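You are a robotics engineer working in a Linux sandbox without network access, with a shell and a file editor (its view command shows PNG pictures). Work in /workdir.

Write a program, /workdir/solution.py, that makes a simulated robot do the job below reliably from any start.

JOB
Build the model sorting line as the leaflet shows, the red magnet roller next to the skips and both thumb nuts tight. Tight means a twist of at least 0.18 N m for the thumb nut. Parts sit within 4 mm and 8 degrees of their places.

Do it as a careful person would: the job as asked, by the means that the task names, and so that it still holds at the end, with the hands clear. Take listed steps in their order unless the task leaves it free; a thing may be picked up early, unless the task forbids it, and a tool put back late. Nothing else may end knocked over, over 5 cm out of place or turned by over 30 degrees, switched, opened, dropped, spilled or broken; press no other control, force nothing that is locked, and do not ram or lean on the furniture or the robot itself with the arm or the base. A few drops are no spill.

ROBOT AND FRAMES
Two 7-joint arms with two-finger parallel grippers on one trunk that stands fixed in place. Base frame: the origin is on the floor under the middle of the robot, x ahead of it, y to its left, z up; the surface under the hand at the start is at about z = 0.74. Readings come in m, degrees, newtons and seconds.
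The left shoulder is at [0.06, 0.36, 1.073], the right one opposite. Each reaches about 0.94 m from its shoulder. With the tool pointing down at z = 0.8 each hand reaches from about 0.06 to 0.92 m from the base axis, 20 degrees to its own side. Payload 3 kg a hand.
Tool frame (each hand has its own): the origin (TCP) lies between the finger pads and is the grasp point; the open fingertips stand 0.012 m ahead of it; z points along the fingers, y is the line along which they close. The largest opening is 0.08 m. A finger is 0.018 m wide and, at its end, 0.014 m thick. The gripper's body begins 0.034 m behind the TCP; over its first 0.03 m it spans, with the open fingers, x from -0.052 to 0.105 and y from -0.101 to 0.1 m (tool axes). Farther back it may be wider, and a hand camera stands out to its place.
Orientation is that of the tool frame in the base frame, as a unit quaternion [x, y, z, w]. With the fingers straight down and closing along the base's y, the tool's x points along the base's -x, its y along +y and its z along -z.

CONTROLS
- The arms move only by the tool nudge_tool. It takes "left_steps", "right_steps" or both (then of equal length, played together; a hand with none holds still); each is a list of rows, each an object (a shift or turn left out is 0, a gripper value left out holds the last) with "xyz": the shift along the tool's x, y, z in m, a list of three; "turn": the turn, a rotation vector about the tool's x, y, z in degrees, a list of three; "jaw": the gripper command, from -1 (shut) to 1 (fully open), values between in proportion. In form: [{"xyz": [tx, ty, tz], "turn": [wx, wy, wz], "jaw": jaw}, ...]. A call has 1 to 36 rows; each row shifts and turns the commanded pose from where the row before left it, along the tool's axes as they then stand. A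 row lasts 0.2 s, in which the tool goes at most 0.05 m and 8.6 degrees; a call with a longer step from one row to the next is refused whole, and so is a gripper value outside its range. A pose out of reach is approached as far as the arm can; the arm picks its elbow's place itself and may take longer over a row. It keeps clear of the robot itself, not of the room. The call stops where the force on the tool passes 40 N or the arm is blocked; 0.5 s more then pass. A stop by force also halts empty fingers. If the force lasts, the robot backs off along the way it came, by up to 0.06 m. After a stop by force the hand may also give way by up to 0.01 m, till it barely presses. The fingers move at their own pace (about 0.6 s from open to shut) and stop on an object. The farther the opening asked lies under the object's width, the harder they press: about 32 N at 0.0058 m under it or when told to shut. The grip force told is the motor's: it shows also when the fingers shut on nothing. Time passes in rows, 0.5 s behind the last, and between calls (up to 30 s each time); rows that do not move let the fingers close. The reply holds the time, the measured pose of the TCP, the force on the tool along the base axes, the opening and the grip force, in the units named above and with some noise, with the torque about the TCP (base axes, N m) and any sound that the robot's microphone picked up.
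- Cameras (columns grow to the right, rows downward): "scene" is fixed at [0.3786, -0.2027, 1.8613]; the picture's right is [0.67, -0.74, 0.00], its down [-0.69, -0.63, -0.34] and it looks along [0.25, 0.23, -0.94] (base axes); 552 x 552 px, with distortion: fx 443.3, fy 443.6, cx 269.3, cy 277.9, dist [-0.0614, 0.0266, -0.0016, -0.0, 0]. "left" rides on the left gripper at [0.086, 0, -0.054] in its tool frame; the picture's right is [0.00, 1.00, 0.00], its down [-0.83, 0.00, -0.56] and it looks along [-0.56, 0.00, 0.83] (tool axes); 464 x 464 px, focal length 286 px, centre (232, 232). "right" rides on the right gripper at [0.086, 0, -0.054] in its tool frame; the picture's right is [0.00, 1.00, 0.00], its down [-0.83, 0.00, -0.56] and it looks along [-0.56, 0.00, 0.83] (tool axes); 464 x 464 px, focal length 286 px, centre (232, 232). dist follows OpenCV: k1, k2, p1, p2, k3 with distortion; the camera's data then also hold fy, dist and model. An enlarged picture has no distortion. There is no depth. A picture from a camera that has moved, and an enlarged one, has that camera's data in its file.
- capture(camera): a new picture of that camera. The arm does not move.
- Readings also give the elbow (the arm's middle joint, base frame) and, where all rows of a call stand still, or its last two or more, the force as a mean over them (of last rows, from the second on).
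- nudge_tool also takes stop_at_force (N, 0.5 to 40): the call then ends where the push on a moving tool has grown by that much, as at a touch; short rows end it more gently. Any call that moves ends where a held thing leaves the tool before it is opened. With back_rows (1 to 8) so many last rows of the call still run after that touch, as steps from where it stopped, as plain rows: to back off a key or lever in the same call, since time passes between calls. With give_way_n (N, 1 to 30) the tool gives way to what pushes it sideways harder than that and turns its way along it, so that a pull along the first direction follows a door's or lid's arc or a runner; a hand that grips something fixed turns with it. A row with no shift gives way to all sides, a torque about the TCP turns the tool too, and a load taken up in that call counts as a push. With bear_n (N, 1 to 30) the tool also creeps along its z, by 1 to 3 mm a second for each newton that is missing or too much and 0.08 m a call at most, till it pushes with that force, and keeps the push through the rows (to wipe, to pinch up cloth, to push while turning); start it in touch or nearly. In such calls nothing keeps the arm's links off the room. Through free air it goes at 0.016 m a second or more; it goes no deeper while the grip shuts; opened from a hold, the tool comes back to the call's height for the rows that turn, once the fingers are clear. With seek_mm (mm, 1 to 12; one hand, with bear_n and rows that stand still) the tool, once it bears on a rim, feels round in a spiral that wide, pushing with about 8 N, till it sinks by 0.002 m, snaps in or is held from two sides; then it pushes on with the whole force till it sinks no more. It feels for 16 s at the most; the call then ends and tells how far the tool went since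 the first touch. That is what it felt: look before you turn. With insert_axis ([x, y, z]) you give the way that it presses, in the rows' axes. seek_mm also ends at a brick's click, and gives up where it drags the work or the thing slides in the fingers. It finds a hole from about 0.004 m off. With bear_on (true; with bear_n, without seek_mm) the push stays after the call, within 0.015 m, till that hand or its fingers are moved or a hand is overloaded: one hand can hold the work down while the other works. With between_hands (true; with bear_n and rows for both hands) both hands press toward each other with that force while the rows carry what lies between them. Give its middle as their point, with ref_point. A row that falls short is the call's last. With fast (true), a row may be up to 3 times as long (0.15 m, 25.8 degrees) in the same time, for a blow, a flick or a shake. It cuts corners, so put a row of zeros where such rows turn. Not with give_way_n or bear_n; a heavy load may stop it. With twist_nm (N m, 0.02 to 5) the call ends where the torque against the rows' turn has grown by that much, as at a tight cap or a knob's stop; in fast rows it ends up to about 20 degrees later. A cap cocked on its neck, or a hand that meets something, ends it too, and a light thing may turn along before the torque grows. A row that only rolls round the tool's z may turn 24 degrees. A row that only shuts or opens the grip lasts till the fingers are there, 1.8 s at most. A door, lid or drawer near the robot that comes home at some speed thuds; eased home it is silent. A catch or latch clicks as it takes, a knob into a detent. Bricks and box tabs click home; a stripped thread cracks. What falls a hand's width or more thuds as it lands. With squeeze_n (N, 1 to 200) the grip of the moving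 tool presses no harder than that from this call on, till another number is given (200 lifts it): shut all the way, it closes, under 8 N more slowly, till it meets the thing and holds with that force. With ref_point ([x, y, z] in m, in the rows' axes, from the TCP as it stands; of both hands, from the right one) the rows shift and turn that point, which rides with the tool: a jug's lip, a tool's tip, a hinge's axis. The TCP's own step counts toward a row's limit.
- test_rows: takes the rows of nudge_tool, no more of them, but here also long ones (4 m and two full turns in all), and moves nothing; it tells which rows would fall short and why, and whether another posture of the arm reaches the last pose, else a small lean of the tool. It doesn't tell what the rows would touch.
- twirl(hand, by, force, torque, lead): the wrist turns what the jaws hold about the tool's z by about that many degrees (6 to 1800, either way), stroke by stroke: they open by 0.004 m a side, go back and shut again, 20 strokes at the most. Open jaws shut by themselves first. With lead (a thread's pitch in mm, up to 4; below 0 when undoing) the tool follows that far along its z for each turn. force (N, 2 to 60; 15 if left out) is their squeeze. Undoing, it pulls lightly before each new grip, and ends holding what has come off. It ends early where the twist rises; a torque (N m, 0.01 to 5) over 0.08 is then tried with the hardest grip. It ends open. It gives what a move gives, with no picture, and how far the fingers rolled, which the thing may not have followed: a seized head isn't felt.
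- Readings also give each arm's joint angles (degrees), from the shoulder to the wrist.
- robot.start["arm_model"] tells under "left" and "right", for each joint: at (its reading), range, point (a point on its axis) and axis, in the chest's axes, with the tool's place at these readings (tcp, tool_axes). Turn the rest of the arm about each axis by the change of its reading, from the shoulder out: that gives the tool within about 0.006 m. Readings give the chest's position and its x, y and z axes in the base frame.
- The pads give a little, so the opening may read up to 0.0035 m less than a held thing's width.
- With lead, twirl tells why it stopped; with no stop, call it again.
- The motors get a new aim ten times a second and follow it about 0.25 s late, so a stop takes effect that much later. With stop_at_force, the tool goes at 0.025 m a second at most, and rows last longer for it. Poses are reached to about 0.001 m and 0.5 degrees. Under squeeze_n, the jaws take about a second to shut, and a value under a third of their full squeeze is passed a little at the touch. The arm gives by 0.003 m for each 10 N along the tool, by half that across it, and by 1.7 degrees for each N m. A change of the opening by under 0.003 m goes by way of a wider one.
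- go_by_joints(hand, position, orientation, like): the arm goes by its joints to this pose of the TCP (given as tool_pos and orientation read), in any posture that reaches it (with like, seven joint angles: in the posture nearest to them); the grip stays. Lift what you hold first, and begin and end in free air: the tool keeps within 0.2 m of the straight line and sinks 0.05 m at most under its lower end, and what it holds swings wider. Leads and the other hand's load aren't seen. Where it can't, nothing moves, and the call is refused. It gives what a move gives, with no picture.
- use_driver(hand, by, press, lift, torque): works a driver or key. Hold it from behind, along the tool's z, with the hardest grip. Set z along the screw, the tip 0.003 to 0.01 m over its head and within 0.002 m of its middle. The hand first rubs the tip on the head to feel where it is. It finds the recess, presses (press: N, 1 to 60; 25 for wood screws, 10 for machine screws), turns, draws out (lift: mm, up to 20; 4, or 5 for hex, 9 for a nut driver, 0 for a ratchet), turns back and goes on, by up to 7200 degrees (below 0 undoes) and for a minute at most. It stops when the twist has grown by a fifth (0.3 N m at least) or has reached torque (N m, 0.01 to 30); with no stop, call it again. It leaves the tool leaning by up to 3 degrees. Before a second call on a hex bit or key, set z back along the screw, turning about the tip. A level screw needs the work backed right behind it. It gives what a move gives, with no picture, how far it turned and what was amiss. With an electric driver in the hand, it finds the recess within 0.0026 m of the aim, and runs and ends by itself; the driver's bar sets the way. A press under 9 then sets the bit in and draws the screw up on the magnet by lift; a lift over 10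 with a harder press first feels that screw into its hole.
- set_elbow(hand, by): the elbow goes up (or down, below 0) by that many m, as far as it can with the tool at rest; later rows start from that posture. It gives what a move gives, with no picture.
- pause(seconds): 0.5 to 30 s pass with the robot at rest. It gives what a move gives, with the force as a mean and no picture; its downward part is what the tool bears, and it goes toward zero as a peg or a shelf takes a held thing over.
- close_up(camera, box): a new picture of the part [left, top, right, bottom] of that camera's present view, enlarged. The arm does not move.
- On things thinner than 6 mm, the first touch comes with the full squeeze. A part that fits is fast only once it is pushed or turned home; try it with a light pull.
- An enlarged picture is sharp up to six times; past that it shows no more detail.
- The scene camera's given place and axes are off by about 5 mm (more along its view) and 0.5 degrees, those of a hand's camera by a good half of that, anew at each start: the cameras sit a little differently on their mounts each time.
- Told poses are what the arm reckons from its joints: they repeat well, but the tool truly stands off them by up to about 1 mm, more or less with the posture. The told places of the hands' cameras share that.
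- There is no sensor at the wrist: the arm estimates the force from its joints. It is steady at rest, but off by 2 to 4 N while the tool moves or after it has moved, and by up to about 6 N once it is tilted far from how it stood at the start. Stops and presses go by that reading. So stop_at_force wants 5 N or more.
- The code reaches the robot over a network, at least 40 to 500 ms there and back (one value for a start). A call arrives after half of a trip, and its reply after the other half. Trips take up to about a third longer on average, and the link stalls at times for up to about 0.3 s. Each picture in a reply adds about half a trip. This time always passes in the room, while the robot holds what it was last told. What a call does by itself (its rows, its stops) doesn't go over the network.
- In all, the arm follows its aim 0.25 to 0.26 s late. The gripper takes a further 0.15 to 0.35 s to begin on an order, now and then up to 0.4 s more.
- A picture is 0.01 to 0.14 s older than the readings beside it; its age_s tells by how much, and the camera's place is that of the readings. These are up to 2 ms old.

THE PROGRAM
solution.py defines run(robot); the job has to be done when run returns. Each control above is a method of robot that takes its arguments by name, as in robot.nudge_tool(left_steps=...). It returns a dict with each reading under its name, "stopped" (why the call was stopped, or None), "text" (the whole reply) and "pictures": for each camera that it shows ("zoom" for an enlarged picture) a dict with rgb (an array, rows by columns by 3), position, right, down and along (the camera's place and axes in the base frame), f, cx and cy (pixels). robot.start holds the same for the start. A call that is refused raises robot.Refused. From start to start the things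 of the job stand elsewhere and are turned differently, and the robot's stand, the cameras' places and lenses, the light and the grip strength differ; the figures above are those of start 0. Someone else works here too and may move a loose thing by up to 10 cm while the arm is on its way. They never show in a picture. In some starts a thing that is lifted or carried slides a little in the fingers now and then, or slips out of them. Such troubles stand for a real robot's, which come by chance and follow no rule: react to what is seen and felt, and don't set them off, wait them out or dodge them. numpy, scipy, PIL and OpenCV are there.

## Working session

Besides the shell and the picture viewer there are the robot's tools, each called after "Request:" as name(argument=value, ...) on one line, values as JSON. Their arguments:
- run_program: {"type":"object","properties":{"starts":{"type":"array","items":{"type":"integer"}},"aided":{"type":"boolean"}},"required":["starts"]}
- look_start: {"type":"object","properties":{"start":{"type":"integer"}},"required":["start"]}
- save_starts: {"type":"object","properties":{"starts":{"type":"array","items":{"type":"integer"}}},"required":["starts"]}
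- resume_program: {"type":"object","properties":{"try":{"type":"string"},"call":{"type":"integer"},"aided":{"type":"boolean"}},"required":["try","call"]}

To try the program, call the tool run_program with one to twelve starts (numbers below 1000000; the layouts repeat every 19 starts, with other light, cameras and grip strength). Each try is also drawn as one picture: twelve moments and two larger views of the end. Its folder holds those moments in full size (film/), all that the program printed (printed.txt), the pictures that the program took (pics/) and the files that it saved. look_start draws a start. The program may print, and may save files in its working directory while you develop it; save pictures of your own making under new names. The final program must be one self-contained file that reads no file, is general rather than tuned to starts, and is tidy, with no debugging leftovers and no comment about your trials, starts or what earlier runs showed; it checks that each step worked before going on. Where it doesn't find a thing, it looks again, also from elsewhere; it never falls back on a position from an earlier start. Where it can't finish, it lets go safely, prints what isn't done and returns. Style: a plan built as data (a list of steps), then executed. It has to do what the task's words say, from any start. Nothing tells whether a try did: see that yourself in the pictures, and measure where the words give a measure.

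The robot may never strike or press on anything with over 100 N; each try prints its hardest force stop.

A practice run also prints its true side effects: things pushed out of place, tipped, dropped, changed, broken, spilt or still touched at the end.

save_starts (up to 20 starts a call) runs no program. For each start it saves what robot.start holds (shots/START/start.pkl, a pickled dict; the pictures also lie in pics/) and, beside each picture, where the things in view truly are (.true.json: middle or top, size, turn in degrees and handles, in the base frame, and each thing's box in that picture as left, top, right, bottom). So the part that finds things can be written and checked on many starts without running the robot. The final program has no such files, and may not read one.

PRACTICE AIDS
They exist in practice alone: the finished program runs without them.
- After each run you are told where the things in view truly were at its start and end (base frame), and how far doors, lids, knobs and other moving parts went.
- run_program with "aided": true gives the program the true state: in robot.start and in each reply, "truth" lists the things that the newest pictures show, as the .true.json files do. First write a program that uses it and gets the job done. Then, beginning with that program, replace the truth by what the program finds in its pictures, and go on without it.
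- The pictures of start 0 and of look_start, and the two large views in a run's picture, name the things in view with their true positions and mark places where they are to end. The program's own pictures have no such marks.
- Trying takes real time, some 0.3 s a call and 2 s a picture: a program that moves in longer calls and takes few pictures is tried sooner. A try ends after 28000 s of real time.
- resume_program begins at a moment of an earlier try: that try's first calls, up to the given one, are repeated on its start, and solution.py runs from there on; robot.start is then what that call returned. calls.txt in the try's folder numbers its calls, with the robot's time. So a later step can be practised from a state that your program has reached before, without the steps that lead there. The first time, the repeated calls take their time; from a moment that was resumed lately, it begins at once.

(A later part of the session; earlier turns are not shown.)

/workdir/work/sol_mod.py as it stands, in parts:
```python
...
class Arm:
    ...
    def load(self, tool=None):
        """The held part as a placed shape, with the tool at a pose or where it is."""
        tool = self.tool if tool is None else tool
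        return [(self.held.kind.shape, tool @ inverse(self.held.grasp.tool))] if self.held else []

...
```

```bash
cd /workdir && sed -n 28,150p src/70_job.py
```

```text
           STUD_TOP - NUT_SEAT - THREAD) for end, side in ENDS),
    *(Step(7, "tighten", NUT, f"on the {end} stud", shift(side * STUD_X, STUD_Y, NUT_SEAT), THREAD) for end, side in ENDS),
]

FIRST_LOOKS = [(0.63, 0.0), (0.55, 0.0), (0.63, 0.15), (0.63, -0.15), (0.5, 0.25), (0.5, -0.25)]
SURVEY_SPOTS = [(70, 290), (40, -270), (150, -340), (140, -90), (-100, -300), (20, -450), (140, 130), (-130, 0),
                (-100, 300), (20, 480), (0, 0), (230, -300), (-250, -200), (-250, 200)]
SURVEY_ANGLES = [(12, 0), (8, 70), (8, -70), (-12, 0)]
AWKWARD = 4.0  # the cost of a move from which on it pays to make room for it
TRIES = 14


class Impasse(Exception):
    """The job cannot be finished."""


class Job:
    def __init__(self, robot):
        self.arms = [Arm(robot, "right"), Arm(robot, "left")]
        self.bench, self.level = Bench(), 0.748
        self.todo, self.not_found = list(PLAN), 0
        self.setbacks, self.tried = [], []  # those of the present step, and the grasps tried in it

    def arm_for(self, point):
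        return self.arms[int(point[1] > self.bench.base[1, 3] + 0.05)]

    def other(self, arm):
        return self.arms[arm is self.arms[0]]

    def holder(self):
        return next((arm for arm in self.arms if arm.held), None)

    # -- getting about --------------------------------------------------------

    def go(self, arm, goal, opening=None, within=4):
        bench = self.bench.under(self.other(arm).bulk())
        arm.move(free_way(bench, arm, goal, max(arm.opening, opening or 0)), within, opening=opening)

    def travel(self, arm, goal, opening=None, within=4):
        self.park(self.other(arm))
        self.go(arm, goal, opening, within)

    def park(self, arm):
        rest = pose((0.42, arm.side * 0.53, self.level + 0.26)) @ turn(Z, -arm.side * 55) @ DOWN
        if gap(arm.tool, rest)[0] > 0.03:
            self.go(arm, rest, within=10)

    def face(self, arm, point, distance, pitch, yaw):
        """Points an open hand's camera at a point, more aslant if it is far off; says if that could be done."""
        for slant in (0, 12, 24, 36):
            tool = viewpoint(point, distance, pitch - slant, yaw)
            crowded = Obstacles(self.bench.standing()).clearance(gripper(tool, WIDEST), 25 * MM) < 25 * MM
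            if arm.strain(tool) < 1 and not crowded:
                with contextlib.suppress(Setback):
                    self.travel(arm, tool, WIDEST, within=10)
                    return True
        return False

    # -- finding things -------------------------------------------------------

    def get_bearings(self):
        """Finds the base with each camera, calibrates the camera on it, and makes the arms agree on it."""
        first, second = self.arms
        if not self.find_base(first):
            raise Impasse("the base was not found")
        base = self.bench.base
        if not self.find_base(second):
            raise Impasse("the second camera did not find the base")
        second.offset = base[:3, 3] - self.bench.base[:3, 3]
        second.call("pause", seconds=0.5)
        self.bench.base = self.bench.first_base = base

    def find_base(self, arm):
        """Looks for the base from one spot after another, and says whether it was found."""
        bench, mount = self.bench, arm.mount
        for spot in ([] if bench.base is None else [bench.base[:2, 3]]) + FIRST_LOOKS:
            for _ in range(2):
                view = self.face(arm, (*spot, self.level), 0.31, 8, 0) and arm.look(balance=True)
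                rough = bench.find_base(view, self.level) if view else None
                if rough is None:
                    break
                if np.linalg.norm(rough[:2, 3] - spot) < 0.075:
                    fit = arm.calibrate(view, rough)
                    if fit.support > 0.83:
                        bench.base = bench.first_base = fit.place
                        self.level = moved(fit.place, Z * BOARD_TOP * MM)[2]
                        return True
                    arm.mount = mount
                spot = rough[:2, 3]
        return False

    def survey(self, kinds, angles):
        """Looks from one spot after another, first where a part was last, until none of the kinds is lacking."""
        bench = self.bench
        for pitch, yaw in angles:
            last = [thing.middle for thing in bench.loose if thing.doubted and thing.kind in kinds]
            for point in last + [moved(bench.base, np.array([x, y, 0]) * MM) for x, y in SURVEY_SPOTS]:
                if not any(bench.lacking(kind) for kind in kinds):
                    return
                arm = self.arm_for(point)
                if self.face(arm, np.r_[point[:2], self.level + 0.015], 0.3, pitch, yaw):
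                    bench.scan(arm)

    def look_closer(self, thing):
        """Examines a part, from straight above if others would hide it."""
        def cover(view):
            eye = moved(viewpoint(thing.middle, *view, 0), NOMINAL_MOUNT[:3, 3])
            return round(3 * hidden(eye, moved(thing.place, thing.kind.shape.corners), self.bench.in_sight(thing)).mean())

        arm, views = self.arm_for(thing.middle), sorted(itertools.product((0.2, 0.26), (0, 30)), key=cover)
        if thing in self.bench.loose and any(self.face(arm, thing.middle, *view, 0) for view in views):
            self.bench.examine(arm, thing)

    def take_stock(self, kind):
        """Looks for all that has gone missing, and at length for a kind of which none is at hand."""
        bench = self.bench
        for thing in [thing for thing in bench.loose if thing.doubted]:
            self.look_closer(thing)
        if sum(map(bench.lacking, KIT)) > self.not_found:
            self.survey(KIT, SURVEY_ANGLES[:1])
        for angle in SURVEY_ANGLES[::-1]:
            if not bench.at_hand(kind):
                self.survey([kind], [angle])
```

```bash
cd /workdir && cat src/50_bench.py
```

```text
# ---------------------------------------------------------------------------
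# What stands on the table
# ---------------------------------------------------------------------------

KIT = {FRAME: 2, ROLLER: 4, MAGNET_ROLLER: 1, YELLOW_SKIP: 1, GREEN_SKIP: 1, CHUTE: 1, PILLAR: 2, BRIDGE: 1, NUT: 2}
WELL_SEEN = 0.6
CLEARLY = 45 * MM  # by how much more evidence a part is believed to have toppled or turned over
SPARE_SPOTS = [(-150, -120), (-150, 120), (-150, 0), (145, 70), (145, -70), (0, -240), (-160, 280), (-160, -260)]


class Thing:
    """A loose part. A doubted one was missing at the last look, but is still kept clear of."""

    def __init__(self, kind, place, doubted=False):
        self.kind, self.place, self.doubted = kind, place, doubted

    @property
    def middle(self):
        return moved(self.place, self.kind.shape.centre)


class Built:
    """A part in its seat, which is a pose in the base's frame."""

    def __init__(self, kind, seat):
        self.kind, self.seat = kind, seat


class Bench:
    """The base's pose, the parts built into it and the loose ones, as last seen."""

    def __init__(self):
        self.base, self.first_base, self.built, self.loose, self.overhead = None, None, [], [], []
        self.upset = False  # after a mishap, parts may lean and may lie on others

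    def ground(self):
        return [(TABLE, self.base), (BOARD, self.base)]

    def standing(self, without=None):
        """All that is on or over the table, as placed shapes."""
        fixed = [] if self.base is None else [BASE, HOLDERS, LEAFLET]
        items = [(shape, self.base) for shape in fixed if shape is not without] + self.overhead
        items += [(part.kind.shape, self.base @ part.seat) for part in self.built]
        return items + [(thing.kind.shape, thing.place) for thing in self.loose if thing is not without]

    def in_sight(self, without=None):
        """Those of them that may hide a part from a camera."""
        doubted = [thing.place for thing in self.loose if thing.doubted]
        return [(shape, place) for shape, place in self.standing(without)
                if shape is not LEAFLET and not any(place is other for other in doubted)]

    def without(self, *things):
        """The bench as it would be with some parts gone."""
        other = copy.copy(self)
        other.built = [part for part in self.built if part not in things]
        other.loose = [thing for thing in self.loose if thing not in things]
        return other

    def under(self, items):
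        """The bench with a gripper over it."""
        other = copy.copy(self)
        other.overhead = items
        return other

    def in_way(self, kind, place):
        """The loose parts that lie where a part is to come down."""
        way = Obstacles([(kind.shape, lifted(place, mm)) for mm in (0, 15, 30)])
        return [thing for thing in self.loose if way.clearance([(thing.kind.shape, thing.place)], MM) < MM]

    def floor_under(self, point):
        x, y, _ = moved(inverse(self.base), point) / MM
        return moved(self.base, np.array([x, y, floor_at(x, y)]) * MM)

    def spare_places(self, kind, up):
        """Poses with room all round, in which a part could be put down with one of its directions up."""
        obstacles = Obstacles(self.standing())
        spots = [self.floor_under(moved(self.base, np.r_[spot, 0] * MM)) for spot in SPARE_SPOTS]
        spots.sort(key=lambda spot: -min([0.15] + [np.linalg.norm(thing.middle - spot) for thing in self.loose]))
        for spot, yaw in itertools.product(spots, range(0, 360, 90)):
            place = kind.resting(turn(Z, yaw) @ aligning(up, Z), spot)
            if obstacles.clearance([(kind.shape, place)], 25 * MM) >= 25 * MM:
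                yield place

    def at_hand(self, kind):
        return [thing for thing in self.loose if thing.kind is kind and not thing.doubted]

    def lacking(self, kind):
        return KIT[kind] - len(self.at_hand(kind)) - sum(part.kind is kind for part in self.built)

    def adopt(self, kind, seat):
        """Counts a loose part that sits in the seat as built; says whether there was one."""
        for thing in self.at_hand(kind):
            distance, angle = kind.off_seat(thing.place, self.base @ seat)
            if distance < 3.7 * MM and angle < 6:
                self.loose.remove(thing)
                self.built.append(Built(kind, seat))
                return True
        return False

    def find_base(self, view, level):
        """The base's pose if the view shows it, else None."""
        mask = view.mask("slate") & ~view.draw(view.fingers, grow=3)
        for pixel, area in blobs(view, mask, level):
            places = likely_places(BASE_PLATE, view, mask, pixel, level) if area > 0.012 else []
            for place, offset in itertools.product(places, (0, -5, 5)):
                rough = fit_shape(BASE, shift(offset) @ place, [view], firmness(20, (1, 1, 10)), reaches=(16, 10, 6, 3, 2, 1))
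                if rough.support > 0.8:
                    return rough.place
        return None

    def refit_base(self, views, others=()):
        """Measures the base again, for it has a little play between its stops; says False if it is clearly not there."""
        shape = base_shape(tuple(tuple(np.round(part.seat[:2, 3] / MM)) for part in self.built if part.seat[2, 3] < 0))
        others = [*others, *(item for item in self.in_sight(BASE) if item[0] is not FRAME.shape)]
        fit = fit_shape(shape, self.base, views, firmness((1, 1, 0.4), (0.1, 0.1, 0.4)), others, (3, 2, 1, 0.5),
                        self.first_base)
        if fit.support > WELL_SEEN:
            self.base = fit.place
        return fit.evidence > -40 * MM

    def scan(self, arm):
        """Checks the known parts against a new picture, and looks in it for those that are lacking."""
        view = arm.look()
        for thing in self.loose:
            shape, others = thing.kind.shape, self.in_sight(thing)
            share, fill = view.cover(shape, thing.place, others)
            if share > 0.5 and view.project(thing.middle)[1] < 0.4 and (thing.doubted or fill < 0.55):
                fit = fit_shape(shape, thing.place, [view], firmness(2, 2, pose(shape.centre)), others, (3, 2, 1))
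                thing.doubted = fit.support < (0.8 if thing.doubted else WELL_SEEN)
                thing.place = thing.place if thing.doubted else self.grounded(thing.kind, fit.place)
        self.search(view)
        return view

    def search(self, view):
        for paint in sorted(dict.fromkeys(kind.paint for kind in KIT), key=lambda paint: paint == "black"):
            tried = []
            while self.add_one(view, paint, tried):
                pass

    def add_one(self, view, paint, tried):
        """Tries to make out one more lacking part of a paint; says whether there may be more to try."""
        kinds = [kind for kind in KIT if kind.paint == paint and self.lacking(kind) > 0]
        if not kinds:
            return False
        level = moved(self.base, Z * BOARD_TOP * MM)[2]
        parts = [item for item in self.in_sight() if item[0] not in (BASE, HOLDERS)]
        known = view.draw(view.fingers, grow=3) | view.draw(parts, paint, grow=3)
        if paint in ("black", "white"):
            known |= view.draw([(LEAFLET, self.base), (LABEL, self.base)], grow=3)
        votes = np.where(known | (view.draw(parts) & ~view.mask(paint)), 0.4, view.mask(paint))
        for pixel, area in blobs(view, view.mask(paint) & ~known, level):
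            x, y, _ = moved(inverse(self.base), view.on_level(pixel, level + 15 * MM))
            largest = 5 * max(kind.shape.radius for kind in kinds) ** 2
            if (2e-4 < area < largest and -0.4 < x < 0.33 and abs(y) < 0.65
                    and all(np.linalg.norm(pixel - other) > 5 for other in tried)):
                tried.append(pixel)
                self.make_out(view, [(kind, place) for height in self.levels(view, pixel) for kind in kinds
                                     for place in likely_places(kind, view, votes, pixel, height)])
                return True
        return False

    def levels(self, view, pixel):
        """The heights at which a part that shows at a pixel may lie."""
        floor = self.floor_under(view.on_level(pixel, self.base[2, 3]))[2]
        yield floor
        props = Obstacles(self.in_sight())
        for level in floor + np.arange(15, 120, 15) * MM if self.upset else ():
            spot = view.on_level(pixel, level + 10 * MM)[:2]
            near = ((props.low[:, :2] - 35 * MM < spot) & (spot < props.high[:, :2] + 35 * MM)).all(axis=1)
            if (near & (abs(props.high[:, 2] - level - 12 * MM) < 20 * MM)).any():
                yield level

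    def make_out(self, view, guesses):
        """Fits the guesses, first to the view and then to an enlargement, and keeps the best if it is good."""
        others, close = self.in_sight(), view
        sink, tilt = (8, 15) if self.upset else (3, 4)
        for reaches, least in (((8, 5, 3, 2), 0.5), ((3, 2, 1, 0.5), WELL_SEEN)):
            fits = []
            for kind, place in guesses:
                upright = inverse(place) @ pose(moved(place, kind.shape.centre))
                firm = firmness((15, 15, sink), (tilt, tilt, 15), upright)
                fit = fit_shape(kind.shape, place, [close], firm, others, reaches, known=False)
                share, fill = view.cover(kind.shape, fit.place, others)
                if fit.support > least and share > 0.45 and fill > 0.6 and self.could_lie(kind, fit.place):
                    toppled = fit.place[2, 2] < 0.7 and kind.spindle is None
                    fits.append((fit.evidence - kind.off_rest(fit.place) * MM - CLEARLY * toppled, kind, fit.place))
            if not fits:
                return
            guesses = [(kind, place) for _, kind, place in sorted(fits, key=lambda fit: -fit[0])]
            kind, place = guesses[0]
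            guesses += [(kind, place @ alias) for alias in (*kind.aliases, kind.over)]
            if close is view and least < WELL_SEEN:
                close = view.arm.close_up(view, moved(place, kind.shape.corners))
        found = Thing(kind, self.grounded(kind, place))
        doubted = {np.linalg.norm(thing.middle - found.middle): thing for thing in self.loose
                   if thing.kind is kind and thing.doubted}
        if len(doubted) >= self.lacking(kind) or min(doubted, default=np.inf) < kind.shape.radius:
            self.loose.remove(doubted[min(doubted)])
        self.loose.append(found)

    def could_lie(self, kind, place):
        """Whether a part could rest so: near something that bears it, and not sunk into anything."""
        fixed = Obstacles([*self.ground(), (LEAFLET, self.base), (SLAB, self.base)])
        return (fixed.clearance([(kind.shape, lifted(place, 8))], MM) > 0
                and Obstacles(self.ground() + self.standing()).clearance([(kind.shape, place)], 9 * MM) < 8 * MM)

    def grounded(self, kind, place):
        """A measured pose, raised if it lies partly under the table or the board."""
        corners = moved(inverse(self.base) @ place, kind.shape.corners) / MM
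        floor = min(floor_at(x, y) for x, y, _ in corners)
        return lifted(kind.righted(place), max(0.0, min(floor, BOARD_TOP) - corners[:, 2].min()))

    def examine(self, arm, thing):
        """Measures a loose part again from close by, unless it is hidden, and says whether it is still there."""
        view, kind = self.scan(arm), thing.kind
        if thing in self.loose:
            fit = self.sight(view, kind, [thing.place], thing)
            if fit.support >= WELL_SEEN:
                thing.place, thing.doubted = self.grounded(kind, fit.place), False
            elif view.cover(kind.shape, thing.place, self.in_sight(thing))[0] > 0.25:
                thing.doubted = True
                self.search(view)
        return thing in self.at_hand(kind)

    def sight(self, view, kind, starts, thing=None):
        """The best fit of a part from several starting poses, in an enlargement of the view."""
        close = view.arm.close_up(view, np.vstack([moved(start, kind.shape.corners) for start in starts]))
        firm, others = firmness(2.5, 2.5, pose(kind.shape.centre)), self.in_sight(thing)
        starts = starts + [starts[0] @ alias for alias in kind.aliases]
        best = max((fit_shape(kind.shape, start, [close], firm, others) for start in starts), key=lambda fit: fit.evidence)
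        over = fit_shape(kind.shape, best.place @ kind.over, [close], firm, others)
        return over if over.evidence > best.evidence + CLEARLY and kind.spindle is None else best


def floor_at(x, y):
    """The height of what a loose part would lie on, all in mm in the base's frame."""
    for solid in (BASE.solids[0], BOARD.solids[0]):
        low, high = solid.corners.min(axis=0) / MM, solid.corners.max(axis=0) / MM
        if low[0] < x < high[0] and low[1] < y < high[1]:
            return high[2]
    return TABLE_TOP


def blobs(view, mask, level):
    """The patches of a mask, largest first: a pixel in each and its area (m2) at the level."""
    mask = cv2.morphologyEx(np.uint8(mask), cv2.MORPH_OPEN, np.ones((3, 3), np.uint8))
    _, _, stats, pixels = cv2.connectedComponentsWithStats(mask)
    found = [(pixel, count * (view.project(view.on_level(pixel, level))[1] / view.focal) ** 2)
             for pixel, count in zip(pixels[1:], stats[1:, cv2.CC_STAT_AREA])]
    return sorted(found, key=lambda blob: -blob[1])
```

```bash
cd /workdir && cat src/60_planner.py; cat dev/hooks.py dev/drop.py
```

```text
# ---------------------------------------------------------------------------
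# Choosing grasps and ways
# ---------------------------------------------------------------------------

STEEPEST = 62  # how far (degrees) the tool may be tilted at the table
MEETING = np.array([-150, 0, 160])  # where (mm, in the base's frame) one hand gives a part to the other


class Stance(NamedTuple):
    """Where the tool takes or leaves a part, and how wide the fingers are to open there."""
    cost: float
    tool: np.ndarray
    opening: float
    place: np.ndarray


class Site:
    """A part's pose among its surroundings, where it is to be taken (with a lean, if need be) or left.

    The margin is the least room (mm) for the hand; the fingers need a fifth of it.
    """

    def __init__(self, bench, kind, place, thing=None, margin=3.0):
        self.kind, self.place, self.thing, self.taking = kind, place, thing, thing is not None
        self.margin = margin * MM
        self.ground, self.others = Obstacles(bench.ground()), Obstacles(bench.standing(thing))
        self.part = Obstacles([(kind.shape, place)])
        self.foot = moved(place, kind.shape.corners)[:, 2].min()

    def stance(self, arm, grasp, limit=np.inf, swing=180):
        """The cheapest stance that is within reach, clear of everything and costs less than the limit, or None.

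        Swing is how far (degrees) the hand may turn from how it now stands.
        """
        best, places = None, self.place @ self.kind.twins
        tools = places @ grasp.tool
        tilts = np.degrees(np.arccos(np.clip(-tools[:, 2, 2], -1, 1)))
        turning = np.degrees(np.arccos(np.clip(tools[:, :3, 0] @ arm.tool[:3, 0], -1, 1)))
        costs = tilts / 45 + turning / 900
        for index in np.argsort(costs):
            if costs[index] >= limit:
                break
            if tilts[index] > STEEPEST or turning[index] > swing or tools[index, 1, 3] * arm.side < -ACROSS:
                continue
            closing, spot = tools[index, :3, 1], tools[index, :3, 3]
            outward = np.cross(closing * (closing @ (spot - arm.shoulder)), Z)
            for lean in (0, 3, 6, 9, 13) if self.taking else (0,):
                tool = turned_about(tools[index], turn(outward, lean), np.r_[spot[:2], self.foot])
                strain = arm.strain(tool)
                if costs[index] + lean / 8 + strain < limit:
                    tightness, opening = self.tightness(tool, grasp.width)
                    cost = costs[index] + lean / 8 + strain + tightness
                    if cost < limit:
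                        limit, best = cost, Stance(cost, tool, opening, places[index])
                if strain < 0.3:
                    break
        return best

    def tightness(self, tool, width):
        """A cost for how little room the gripper has, and the opening that leaves the most."""
        back, high = way_out(tool)
        poses = [tool, tool @ shift(z=-10), back, lifted(back, 22), high]
        hands = [(HAND, at) for at in poses]
        hand_room = 10 * MM
        for obstacles in (self.ground, self.part, self.others):
            hand_room = obstacles.clearance(hands, hand_room) if hand_room > self.margin else 0
        if hand_room <= self.margin or self.ground.clearance(fingers(tool, width), self.margin) < self.margin / 3:
            return np.inf, None
        best, best_room = None, self.margin / 5
        for extra in (20, 14, 10, 7, 5, 3, 2) if self.taking else (12, 8, 5, 3, 2):
            opening = min(width + extra * MM, WIDEST)
            pair = [finger for at in poses for finger in fingers(at, opening)]
            room = self.part.clearance(pair, self.others.clearance(pair, 6 * MM))
            if room > best_room:
                best, best_room = opening, room
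            if room > 5.5 * MM:
                break
        if best is None:
            return np.inf, None
        return 2.5 * ramp(hand_room, 10 * MM, 0) ** 2 + 1.5 * ramp(best_room, 4 * MM, 0), best


class Move(NamedTuple):
    arm: Arm
    thing: Thing
    grasp: Grasp
    cost: float


def grasp_cost(grasp, tried):
    """A grasp's cost, which grows each time that it or one like it is tried."""
    return grasp.cost + sum(other.width == grasp.width and gap(other.tool, grasp.tool)[0] < 6 * MM for other in tried)


def best_move(arms, bench, things, seat, tried):
    """The arm, loose part and grasp by which one of the things gets to the seat most easily, or None."""
    sources = [Site(bench, thing.kind, thing.place, thing) for thing in things]
    goal = Site(bench.without(*things) if len(things) == 1 else bench, things[0].kind, seat)
    grasps = [(grasp_cost(grasp, tried), grasp) for grasp in goal.kind.grasps if not grasp.makeshift]
    limit, best = np.inf, None
    for (cost, grasp), arm in itertools.product(sorted(grasps, key=lambda pair: pair[0]), arms):
        reached = [source for source in sources if source.place[1, 3] * arm.side > -ACROSS - source.kind.shape.radius]
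        leave = reached and goal.stance(arm, grasp, limit - cost)
        for source in reached if leave else ():
            take = source.stance(arm, grasp, limit - cost - leave.cost)
            if take:
                best = Move(arm, source.thing, grasp, cost + take.cost + leave.cost)
                limit = best.cost - 0.05
    return best


def ways_to_take(arms, bench, thing, tried):
    """Every arm and grasp by which a loose part can be taken at all, the easiest first."""
    source, moves = Site(bench, thing.kind, thing.place, thing), []
    for arm, grasp in itertools.product(arms, thing.kind.grasps):
        stance = source.stance(arm, grasp)
        if stance:
            moves.append(Move(arm, thing, grasp, stance.cost + grasp_cost(grasp, tried)))
    return sorted(moves, key=lambda move: move.cost)


def spare_stance(bench, arm, held, ups, margin):
    """An easy stance that puts a held part down where there is room, with the first direction up that can be."""
    best = None
    for up in ups:
        if angle_between(held.grasp.tool[:3, 2], -up) < STEEPEST + 1 and best is None:
            for place in bench.spare_places(held.kind, up):
                limit = best.cost - 0.5 if best else np.inf
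                best = Site(bench, held.kind, place, margin=margin).stance(arm, held.grasp, limit) or best
    return best


def best_drag(arms, bench, thing):
    """An arm, the pose of its shut fingertips on a loose part, and a step that takes the part into the open; or None."""
    def room(step):
        gaps = [others.clearance([(shape, pose(step * part) @ lifted(thing.place, 4))], 40 * MM) for part in (0.5, 1)]
        return gaps[1] * (gaps[0] > 0)

    shape, others = thing.kind.shape, Obstacles(bench.standing(thing))
    skin = np.vstack([moved(thing.place, solid.skin) for solid in shape.solids])
    steps = [moved(turn(Z, yaw), X * mm * MM) for mm in (12, 25, 45) for yaw in range(0, 360, 30)]
    for step in sorted(steps, key=room, reverse=True)[:8]:
        spot = thing.middle - unit(step) * 6 * MM
        spot[2] = skin[np.linalg.norm((skin - spot)[:, :2], axis=1) < 12 * MM, 2].max() + 12 * MM
        tools = [(arm, pose(spot) @ turn(Z, yaw) @ DOWN) for arm in arms for yaw in range(0, 360, 30)]
        for arm, tool in sorted(tools, key=lambda pair: pair[0].strain(pair[1])):
            way = [pose(step * part) @ lifted(tool, mm) for part in (0, 0.5, 1) for mm in (-4, 15, 40)]
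            if all(arm.strain(at) < np.inf and others.clearance(gripper(at, 0), 3 * MM) > 2 * MM for at in way):
                return arm, tool, step
    return None


class Handover(NamedTuple):
    """How the part is to hang between the hands, the grasp that takes it over, and how wide each hand opens."""
    place: np.ndarray
    grasp: Grasp
    giver_opening: float
    taker_opening: float


def grasps_for(bench, arm, kind, seat):
    """The grasps with which an arm can set a part into a seat, each with its cost there."""
    goal = Site(bench, kind, seat)
    stances = [(grasp, goal.stance(arm, grasp)) for grasp in kind.grasps if not grasp.makeshift]
    return [(grasp, grasp.cost + stance.cost) for grasp, stance in stances if stance]


def best_handover(bench, giver, taker, held, grasps):
    """How the other hand can take a held part over with one of the grasps, the hands meeting in a V; or None."""
    (kind, first), options = held, []
    for (grasp, cost), twin in itertools.product(grasps, kind.twins):
        second = grasp._replace(tool=twin @ grasp.tool)
        one, other = first.tool[:3, 2], second.tool[:3, 2]
        spread = angle_between(one, other)
        if 70 < spread < 150:
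            up, left = -unit(one + other), unit(one - other) * taker.side
            between = pose((first.tool[:3, 3] + second.tool[:3, 3]) / 2, np.c_[np.cross(left, up), left, up])
            place = pose(moved(bench.base, MEETING * MM)) @ inverse(between)
            strain = giver.strain(place @ first.tool) + taker.strain(place @ second.tool)
            if strain < np.inf:
                options.append((cost + strain + abs(spread - 100) / 40, place, second))
    best, limit = None, np.inf
    for cost, place, second in sorted(options, key=lambda option: option[0]):
        hands = [gripper(place @ grasp.tool, grasp.width) for grasp in (first, second)]
        if cost < limit and Obstacles(hands[0]).clearance(hands[1], 4 * MM) >= 4 * MM:
            rooms = [Site(bench.under(hand), kind, place, margin=8).tightness(place @ grasp.tool, grasp.width)
                     for hand, grasp in zip(hands[::-1], (first, second))]
            if cost + rooms[0][0] + rooms[1][0] < limit:
                best, limit = Handover(place, second, rooms[0][1], rooms[1][1]), cost + rooms[0][0] + rooms[1][0] - 0.3
    return best


def free_way(bench, arm, goal, opening):
    """Poses that lead up, across and down to the goal, clear of all that is known to stand about."""
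    def bulk(tool):
        return arm.bulk(tool, opening)

    def lowest(tool):
        return min(moved(place, shape.corners)[:, 2].min() for shape, place in bulk(tool))

    def raised(tool, height):
        return pose(Z * max(0.0, height - lowest(tool))) @ tool

    obstacles = Obstacles(bench.standing())
    hop = arm.sweep(arm.tool, goal)
    if len(hop) <= 2 and all(obstacles.clearance(bulk(tool), 3 * MM) > 2 * MM for tool in hop):
        return hop
    floor = min(lowest(arm.tool), lowest(goal)) if bench.base is None else moved(bench.base, Z * 92 * MM)[2]
    for drawn_in, height in itertools.product((0, 0.1, 0.2), floor + np.array([0, 0.03, 0.05, 0.08])):
        start, end = raised(arm.tool, height), raised(goal, height)
        inward = pose(-X * drawn_in)
        across = [raised(tool, height) for tool in arm.sweep(inward @ start, inward @ end)]
        if drawn_in:
            parts = np.linspace(0.2, 1, 5)
            across = [*(pose(-X * drawn_in * part) @ start for part in parts), *across,
                      *(pose(-X * drawn_in * (1 - part)) @ end for part in parts)]
        room = min([15 * MM] + [0.8 * obstacles.clearance(bulk(tool), 20 * MM) for tool in (start, end)
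                                if height > floor + 0.07])
        if all(obstacles.clearance(bulk(tool), room) >= room for tool in across):
            return [start, start, *across, goal]
    raise Setback("there is no free way")



# ======== development hooks (not part of the final program) ========
import pickle, time, traceback, os
np.set_printoptions(precision=2, suppress=True, linewidth=200)
DEV = dict(n=0, t0=time.time(), truth=None, save=True)
def tw(T):
    t = to_twist(T); return np.r_[t[:3] * 1e3, np.degrees(t[3:])].round(2)
def log(*a):
    with open('log.txt', 'a') as f: print(f'[{DEV["n"]}]', *a, file=f)
def wrap(obj, name):
    def deco(f):
        old = getattr(obj, name)
        setattr(obj, name, lambda *a, **k: f(old, *a, **k))
    return deco
@wrap(View, '__init__')
def _(old, s, picture, arm, gain):
    old(s, picture, arm, gain); s.rgb = np.asarray(picture['rgb']); s.pic = picture; s.opening = arm.opening; s.gain = gain
def overlay(view, items, others=()):
    im = view.rgb[:, :, ::-1].copy()
    for shape, place in items:
        e = Edges(shape, place, view, [o for o in others if o[1] is not place])
        if not len(e.points): continue
        e.search(place, 0.7 * MM); m = e.misses(place)
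        for (u, v), t, mm, ps in zip(view.project(moved(place, e.points))[0], e.trust, m, e.pixel_size):
            c = (0, 255, 0) if t > 0.3 and abs(mm) < ps + 0.25 * MM else ((0, 0, 255) if t <= 0.3 else (255, 0, 255))
            cv2.circle(im, (int(round(u * 4)), int(round(v * 4))), 4, c, -1, shift=2)
    return im[::-1, ::-1].copy()
def snap(tag, view, items, others=()):
    os.makedirs('dbg', exist_ok=True); DEV['k'] = DEV.get('k', 0) + 1
    name = f'dbg/{DEV["k"]:03d}_{DEV["n"]}_{tag}'
    cv2.imwrite(name + '.jpg', overlay(view, items, others), [cv2.IMWRITE_JPEG_QUALITY, 88])
    return name
def dump(name, view, **extra):
    pickle.dump(dict(pic={k: view.pic[k] for k in ('rgb', 'f', 'cx', 'cy')}, tool=view.tool, opening=view.opening, gain=view.gain, mount=view.arm.mount, **extra), open(name + '.pkl', 'wb'))
def state(bench):
    return dict(base=bench.base, built=[(p.kind.name, p.seat) for p in bench.built], loose=[(t.kind.name, t.place, t.doubted) for t in bench.loose])
class Counting:
    def __init__(s, robot): s._r = robot; s.start = robot.start; s.Refused = robot.Refused
    def __getattr__(s, name):
        f = getattr(s._r, name)
        def g(**k):
            DEV['n'] += 1
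            if DEV['n'] > DEV.get('cap', 750): raise KeyboardInterrupt('cap')
            r = f(**k); DEV['reply'] = r; DEV['time'] = r.get('time_s', DEV.get('time'))
            if r.get('truth'): DEV['truth'] = r['truth']
            txt = r.get('text', '')
            stops = [l for l in txt.splitlines() if l.startswith('stops so far')]
            new_stop = stops and stops != DEV.get('stops'); DEV['stops'] = stops or DEV.get('stops')
            if new_stop: log('  FORCE STOP', [fr.name + ':' + str(fr.lineno) for fr in traceback.extract_stack()[-14:-1] if fr.name not in ('_', '<lambda>')], r.get('left_wrist_force'), r.get('right_wrist_force'))
            if name in ('twirl',) or new_stop or 'sound' in txt.lower() or 'heard' in txt.lower():
                log('  reply', name, {a: b for a, b in k.items() if 'steps' not in a}, '|', r.get('stopped'), '|', ' '.join(l for l in txt.splitlines() if not l.startswith(('left_', 'right_', 'chest', 'time_s')))[:400])
            return r
        return g
LAST = {}
_fit = fit_shape
def fit_shape(shape, place, views, firm, others=(), *a, **k):
    f = _fit(shape, place, views, firm, others, *a, **k); LAST.update(fit=f, views=views, shape=shape, others=others, start=place); return f
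@wrap(Arm, 'calibrate')
def _(old, s, view, base):
    b = old(s, view, base); log(s.name, 'mount', tw(inverse(NOMINAL_MOUNT) @ s.mount), 'base', tw(b.place), round(b.support, 2)); snap('calib', view, [(BASE, b.place)]); return b
@wrap(Bench, 'scan')
def _(old, s, arm):
    before = {id(t): t.doubted for t in s.loose}; st = state(s); t0 = time.process_time(); n0 = DEV['n']
    v = old(s, arm)
    ch = [('+' if id(t) not in before else '?') + f'{t.kind.name} {moved(inverse(s.base), t.middle) * 1e3} tilt {angle_between(t.place[:3, 2], Z):.0f}' for t in s.loose if before.get(id(t)) != t.doubted]
    if ch or DEV['n'] - n0 > 1:
        log('scan', arm.name, f'{time.process_time() - t0:.1f}s {DEV["n"] - n0} pics', '; '.join(ch))
        dump(snap('scan', v, [(t.kind.shape, t.place) for t in s.loose], s.in_sight()), v, state=st)
    return v
@wrap(Bench, 'make_out')
def _(old, s, view, guesses):
    before = list(s.loose); n0 = DEV['n']; st = state(s); others = s.in_sight(); old(s, view, guesses)
    new = [t for t in s.loose if t not in before]
    if DEV['n'] > n0:
        v = LAST['views'][0]
        dump(snap('found' if new else 'reject', v, [(t.kind.shape, t.place) for t in new] or [(LAST['shape'], LAST['fit'].place)], others), v, state=st, guesses=[(k.name, p) for k, p in guesses])
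@wrap(Bench, 'examine')
def _(old, s, arm, thing):
    p = thing.place; LAST.clear()
    DEV['examining'] = True
    try: return old(s, arm, thing)
    finally: DEV['examining'] = False
@wrap(Arm, 'measure_held')
def _(old, s, view, others):
    g = s.held.grasp.tool; kind = s.held.kind
    try: old(s, view, others)
    finally:
        v = LAST['views'][0]; (shape, place), = s.load()
        f = _fit(shape, place, [v], firmness(.001, .001), others, (0.5,))
        log('held', kind.name, 'change(tool)', tw(inverse(s.held.grasp.tool) @ g), 'support', round(f.support, 2), 'opening', s.opening)
        dump(snap('held', v, [(shape, place)], others), v, grasp=g, kind=kind.name, state=state(DEV['job'].bench))
@wrap(Bench, 'refit_base')
def _(old, s, views, others=()):
    b = s.base
    try: return old(s, views, others)
    finally:
        log('base', tw(inverse(s.first_base) @ LAST['fit'].place), 'support', round(LAST['fit'].support, 2))
        for v in {id(v): v for v in views}.values(): dump(snap('base', v, [(LAST['shape'], LAST['fit'].place)], LAST['others']), v, state=state(s), first=s.first_base, before=b, held=v.arm.held and (v.arm.held.kind.name, v.arm.held.grasp.tool))
@wrap(Bench, 'sight')
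def _(old, s, view, kind, starts, thing=None):
    f = old(s, view, kind, starts, thing); v = LAST['views'][0]; tag = 'examine' if DEV.get('examining') else 'sight'
    log(tag, kind.name, 'off', (moved(f.place, kind.shape.centre) - moved(starts[0], kind.shape.centre)) * 1e3, round(kind.off_seat(f.place, starts[0])[1], 1), 'support', round(f.support, 2))
    dump(snap(tag, v, [(kind.shape, f.place)], s.in_sight(thing)), v, state=state(s), starts=starts, place=starts[0], kind=kind.name)
    return f
@wrap(Arm, 'press')
def _(old, s, force, **k):
    t = s.tool; r = old(s, force, **k); log('  press', k, (s.tool[:3, 3] - t[:3, 3]) * 1e3, s.force, (r or '')[30:70]); return r
@wrap(Arm, 'glide')
def _(old, s, poses, step=30, opening=None, **limits):
    f0 = s.force; r = old(s, poses, step, opening, **limits)
    if limits or DEV.get('verbose'): log('  glide off', (s.tool[:3, 3] - poses[-1][:3, 3]) * 1e3, tw(s.tool @ inverse(poses[-1]))[3:], 'dF', s.force - f0, (r or '')[:17])
    return r
@wrap(Arm, 'move')
def _(old, s, poses, within=2.0, *a, **k):
    n0 = DEV['n']; old(s, poses, within, *a, **k)
    if within <= 1: log('  move', DEV['n'] - n0, 'calls off', (s.tool[:3, 3] - poses[-1][:3, 3]) * 1e3, tw(s.tool @ inverse(poses[-1]))[3:])
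@wrap(Job, '__init__')
def _(old, s, robot):
    DEV['job'] = s; old(s, Counting(robot))
@wrap(Job, 'take')
def _(old, s, move):
    arm, thing, grasp, cost = move
    log('TAKE', arm.name, thing.kind.name, moved(inverse(s.bench.base), thing.middle) * 1e3, 'grasp', grasp.tool[:3, 3] * 1e3, 'x', grasp.tool[:3, 0], 'z', grasp.tool[:3, 2], f'cost {cost:.1f} cpu {time.process_time():.0f} real {time.time() - DEV["t0"]:.0f} sim {DEV["time"]}')
    return old(s, move)
_sb = Setback.__init__
def _init(s, *a): log('SETBACK', *a); Exception.__init__(s, *a)
Setback.__init__ = _init
_run = run
def run(robot):
    try: (globals().get('dev_run') or _run)(robot)
    except (Exception, KeyboardInterrupt): log(traceback.format_exc()[-900:])
    log('END', 'todo', len(DEV['job'].todo) if 'job' in DEV else '', 'sim', DEV.get('time'), f'cpu {time.process_time():.0f} real {time.time() - DEV["t0"]:.0f}')
@wrap(Arm, 'set_jaws')
def _(old, s, opening, **limits):
    t = s.tool; old(s, opening, **limits)
    if limits: log('  shut moved', tw(inverse(t) @ s.tool), 'F', s.force, 'opening', s.opening)

DEV['cap'] = 900
@wrap(Job, 'aim')
def _(old, s, arm, step):
    if 'rng' not in DEV: DEV['rng'] = np.random.default_rng(int(abs(s.bench.first_base[:3, 3].sum()) * 1e7)); DEV['dropped'] = set()
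    key = (step.kind.name, step.where)
    odds = {FRAME: 0.15, ROLLER: 0.12, MAGNET_ROLLER: 0.2, YELLOW_SKIP: 0.25, GREEN_SKIP: 0.25, CHUTE: 0.3, PILLAR: 0.25, BRIDGE: 0.3, NUT: 0.25}[step.kind]
    if key not in DEV['dropped']:
        DEV['dropped'].add(key); DEV['drop'] = DEV['rng'].random() < odds
    try: return old(s, arm, step)
    finally: DEV['drop'] = False
@wrap(Arm, 'nudge')
def _(old, s, rows, **limits):
    if DEV.get('drop') and s.held and len(rows) > 8:
        DEV['drop'] = False; k = int(len(rows) * DEV['rng'].uniform(0.3, 0.9)); rows = [dict(r) for r in rows[:min(k, 35)]]
        rows[-3]['jaw'] = jaw(s.held.grasp.width + 0.012)
        s.call('nudge_tool', **{f'{s.name}_steps': rows}); log('FORCED DROP', s.held.kind.name, 'over', moved(inverse(DEV['job'].bench.base), s.tool[:3, 3]) * 1e3)
        s.call('nudge_tool', **{f'{s.name}_steps': [{'jaw': -1}, {}]})
        if s.opening < max(s.held.grasp.width - 6 * MM, s.held.grasp.width / 3): raise s.loss('slipped out of the fingers')
        raise Setback('drop failed')
    return old(s, rows, **limits)
for _n in ('put_down', 'hand_over', 'make_room', 'roundabout', 'drag'):
    @wrap(Job, _n)
    def _(old, s, *a, _n=_n, **k):
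        t0 = time.process_time(); log('>>', _n, k); r = old(s, *a, **k); log('<<', _n, bool(r), f'{time.process_time() - t0:.1f}s'); return r

@wrap(Job, 'lower')
def _(old, s, arm, step, stance):
    key = ('low', step.kind.name, step.where)
    if key not in DEV['dropped'] and (DEV['dropped'].add(key) or DEV['rng'].random() < 0.09):
        h = step.depth + DEV['rng'].uniform(-4, 12)
        arm.move([lifted(stance.tool, step.depth + 12)], step=10); arm.glide([lifted(stance.tool, h)], step=3, stop_at_force=8)
        arm.call('nudge_tool', **{f'{arm.name}_steps': [{'jaw': jaw(stance.opening)}, {}]}); log('FORCED DROP at seat', step.kind.name, round(h - step.depth, 1))
        e = arm.loss('slipped out of the fingers'); arm.glide(way_out(arm.tool)); raise e
    return old(s, arm, step, stance)
```

```bash
cd /workdir && grep -n -A28 "hand_over" runs/031_start120/log.txt | cut -c1-260 | head -80; sed -n 255,275p runs/031_start120/calls.txt | cut -c1-400
```

```text
116:[250] >> hand_over {}
117-[253] held yellow skip change(tool) [-0.1  -0.01  1.06 -0.27 -3.   -0.02] support 0.73 opening 0.0536
118-[259]   glide off [ 0.32 -0.3   0.37] [ 0.14  0.25 -0.24] dF [0.4 2.8 1.2] 
119-[260]   shut moved [-0.1   0.4  -0.2  -0.14 -0.36  0.07] F [2.4 0.9 2.1] opening 0.0533
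120:[263] << hand_over True 2.3s
121-[263] SETBACK the yellow skip could not go in as it was held
122-[267] SETBACK the left arm does not reach its pose
123-[267] >> put_down {}
124-[270] SETBACK the left arm does not reach its pose
125-[273] SETBACK the left arm does not reach its pose
126-[276] SETBACK the left arm does not reach its pose
127-[279] SETBACK the left arm does not reach its pose
128-[279] >> put_down {}
129-[282] SETBACK the left arm does not reach its pose
130-[285] SETBACK the left arm does not reach its pose
131-[288] SETBACK the left arm does not reach its pose
132-[291] SETBACK the left arm does not reach its pose
133-[291] >> put_down {}
134-[294] SETBACK the left arm does not reach its pose
135-[297] SETBACK the left arm does not reach its pose
136-[300] SETBACK the left arm does not reach its pose
137-[300] >> put_down {}
138-[303] SETBACK the left arm does not reach its pose
139-[303] END todo 10 sim 511.2 cpu 75 real 843
255 452.5 s capture
256 452.9 s close_up
257 454.6 s nudge_tool
258 455.6 s nudge_tool
259 457.5 s nudge_tool
260 459.5 s nudge_tool
261 460.9 s nudge_tool
262 462.4 s nudge_tool
263 463.7 s nudge_tool
264 470.0 s nudge_tool
265 473.0 s nudge_tool
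266 473.9 s nudge_tool
267 474.7 s nudge_tool
268 476.1 s nudge_tool
269 476.9 s nudge_tool
270 477.8 s nudge_tool
271 479.1 s nudge_tool
272 480.0 s nudge_tool
273 480.9 s nudge_tool
274 482.1 s nudge_tool
275 483.0 s nudge_tool
```

```bash
cd /workdir && grep -n -A28 "hand_over" runs/031_start119/log.txt | cut -c1-260 | head -60; ls runs/031_start119 runs/031_start119/film; sed -n 480,495p runs/031_start119/calls.txt | cut -c1-400
```

```text
115:[257] >> hand_over {}
116:[257] << hand_over False 0.4s
117-[257] >> put_down {}
118-[259]   glide off [-0.    0.54  7.14] [ 0.12  0.05 -0.21] dF [ 1.4 -0.6  1. ] stopped in row 9 
119-[262] << put_down True 0.1s
120-[262] SETBACK the feed chute could not go in as it was held
121-[265] scan left 0.2s 1 pics ?feed chute [-150.47  120.99   -0.14] tilt 80
122-[266] examine feed chute off [-0.22 -0.14 -0.65] 0.1 support 0.92
123-[266] >> roundabout {}
124-[266] << roundabout True 1.1s
125-[266] TAKE right feed chute [-150.69  120.85   -0.19] grasp [-25.46  -2.    73.15] x [-0.79  0.   -0.62] z [ 0.62  0.   -0.79] cost 6.6 cpu 71 real 713 sim 431.1
126-[270] examine feed chute off [ 0.39  0.6  -0.23] 0.7 support 0.96
127-[273]   glide off [-0.02  0.31  0.58] [ 0.3  -0.39  0.22] dF [-0.7 -1.5  1.9] 
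128-[274]   shut moved [ 0.07  0.02 -0.07  0.    0.    0.  ] F [-0.1 -2.3  2.7] opening 0.0549
129-[277] held feed chute change(tool) [ 1.36 -1.61  1.87 -0.28 -1.09  5.12] support 0.84 opening 0.0549
130-[277] >> put_down {'upright': True}
131-[279]   glide off [-0.46  0.28  6.28] [ 0.33 -0.21 -0.29] dF [-2.   0.8 -1.6] stopped in row 10
132-[282] << put_down True 0.1s
133-[282] SETBACK the feed chute could not go in as it was held
134-[285] scan left 0.2s 1 pics ?feed chute [-150.3   120.14   26.71] tilt 0
135-[286] examine feed chute off [ 0.34 -0.22 -0.49] 0.2 support 1.0
136-[286] TAKE right feed chute [-149.96  119.92   26.46] grasp [ 0. 12. 82.] x [ 0. -1.  0.] z [ 0.  0. -1.] cost 0.2 cpu 73 real 783 sim 479.1
137-[290] examine feed chute off [-0.14 -0.64 -1.55] 0.2 support 0.97
138-[293]   glide off [-0.1   0.36  0.35] [ 0.28 -0.22 -0.19] dF [1.1 0.  0.7] 
139-[294]   shut moved [-0.09  0.11  0.    0.    0.    0.  ] F [-1.   0.7  0. ] opening 0.0496
140-[297] held feed chute change(tool) [ 0.51 -0.09  1.64 -0.15  0.35 -0.06] support 0.82 opening 0.0496
141-[300] held feed chute change(tool) [-0.04  0.01  0.09  0.02 -0.01  0.04] support 0.88 opening 0.0496
142-[301] base [ 0.19 -1.77 -0.56 -0.12  0.22  0.03] support 0.96
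143-[303]   move 1 calls off [ 0.16  0.19 -0.26] [ 0.27  0.07 -0.08]
144-[304]   glide off [0.02 0.32 2.24] [ 0.03 -0.01 -0.08] dF [0.8 1.3 5.8] 
--
232:[473] >> hand_over {}
233-[476] held thumb nut change(tool) [ 0.05 -0.01 -0.03 -0.01 -0.04  0.09] support 0.86 opening 0.0291
234-[482]   glide off [-0.8  -0.75  0.3 ] [-0.15  0.48 -0.47] dF [0.6 1.4 1.4] 
235-[483]   shut moved [ 0.03  0.4  -0.11  0.    0.    0.  ] F [ 3.2  0.7 -0.6] opening 0.0291
236:[486] << hand_over True 1.0s
237-[486] SETBACK the thumb nut could not go in as it was held
238-[486] >> put_down {}
239-[490] SETBACK the left arm does not reach its pose
240-[493] SETBACK the left arm does not reach its pose
241-[496] SETBACK the left arm does not reach its pose
242-[499] SETBACK the left arm does not reach its pose
243-[499] >> put_down {}
244-[502] SETBACK the left arm does not reach its pose
245-[505] SETBACK the left arm does not reach its pose
246-[508] SETBACK the left arm does not reach its pose
247-[511] SETBACK the left arm does not reach its pose
248-[511] >> put_down {}
249-[514] SETBACK the left arm does not reach its pose
250-[517] SETBACK the left arm does not reach its pose
251-[520] SETBACK the left arm does not reach its pose
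252-[520] >> put_down {}
253-[523] SETBACK the left arm does not reach its pose
254-[523] END todo 3 sim 845.9 cpu 108 real 1405
runs/031_start119:
calls.txt
dbg
film
film.png
log.txt
pics
printed.txt
solution.py

runs/031_start119/film:
00_0s.png
01_27s.png
02_67s.png
03_95s.png
04_142s.png
05_181s.png
06_262s.png
07_326s.png
08_464s.png
09_581s.png
10_760s.png
11_846s.png
480 790.5 s nudge_tool
481 791.5 s nudge_tool
482 793.4 s nudge_tool
483 794.8 s nudge_tool
484 796.3 s nudge_tool
485 797.7 s nudge_tool
486 799.0 s nudge_tool
487 803.9 s nudge_tool
488 810.2 s nudge_tool
489 811.0 s nudge_tool
490 811.8 s nudge_tool
491 814.1 s nudge_tool
492 815.0 s nudge_tool
493 815.8 s nudge_tool
494 817.3 s nudge_tool
495 818.1 s nudge_tool
```

```bash
cd /workdir && cat dev/r_x.py | head -40; ls runs/031_start120/pics | tail -8; python3 - <<'E'
import pickle
s=pickle.load(open('shots/0/start.pkl','rb'))
import numpy as np
for k,v in s['arm_model'].items():
    print(k)
    for a,b in v.items(): print('  ',a,np.round(np.array(b),3).tolist())
E
```

```text
def dev_run(robot):
    print(list(robot.start.keys()))
    job = Job(robot); arm = job.arms[0]
    log('open', arm.opening, arm.tool[:3,3])
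    arm.set_jaws(0); log('closed', arm.opening, DEV['reply']['right_grip_force'], arm.force)
    v = arm.look(); cv2.imwrite('closed.png', v.rgb[::-1, ::-1, ::-1])
    arm.glide([lifted(arm.tool, mm) for mm in (3, 7, 12, 20, 35, 50)]); log('lifted', arm.opening, DEV['reply']['right_grip_force'], arm.force)
    v = arm.look(); cv2.imwrite('lifted.png', v.rgb[::-1, ::-1, ::-1])
    arm.glide([lifted(arm.tool, -49)], step=5); arm.set_jaws(0.08)
290_right.json
290_right.png
291_zoom.json
291_zoom.png
293_left.json
293_left.png
294_zoom.json
294_zoom.png
left
   at [-10.56, -15.85, 2.65, 142.0, 1.0, 53.79, -8.53]
   range [[-164.0, 164.0], [-99.0, 99.0], [-164.0, 164.0], [6.0, 174.0], [-164.0, 164.0], [-33.0, 179.0], [-209.0, 119.0]]
   point [[0.06, 0.36, 0.0], [0.06, 0.36, 0.0], [-0.025, 0.344, 0.304], [0.054, 0.355, 0.326], [0.409, 0.407, 0.166], [0.409, 0.407, 0.166], [0.496, 0.42, 0.06]]
   axis [[0.0, 0.0, -1.0], [-0.183, 0.983, 0.0], [0.268, 0.05, -0.962], [-0.139, 0.99, 0.013], [-0.798, -0.12, 0.59], [-0.15, 0.989, -0.001], [-0.001, 0.001, 1.0]]Traceback (most recent call last):
    return bound(*args, **kwds)
numpy._core._exceptions._UFuncOutputCastingError: Cannot cast ufunc 'multiply' output from dtype('float64') to dtype('bool') with casting rule 'same_kind'

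During handling of the above exception, another exception occurred:

Traceback (most recent call last):
  File "<stdin>", line 6, in <module>
numpy._core._exceptions._UFuncOutputCastingError: Cannot cast ufunc 'multiply' output from dtype('float64') to dtype('bool') with casting rule 'same_kind'
```

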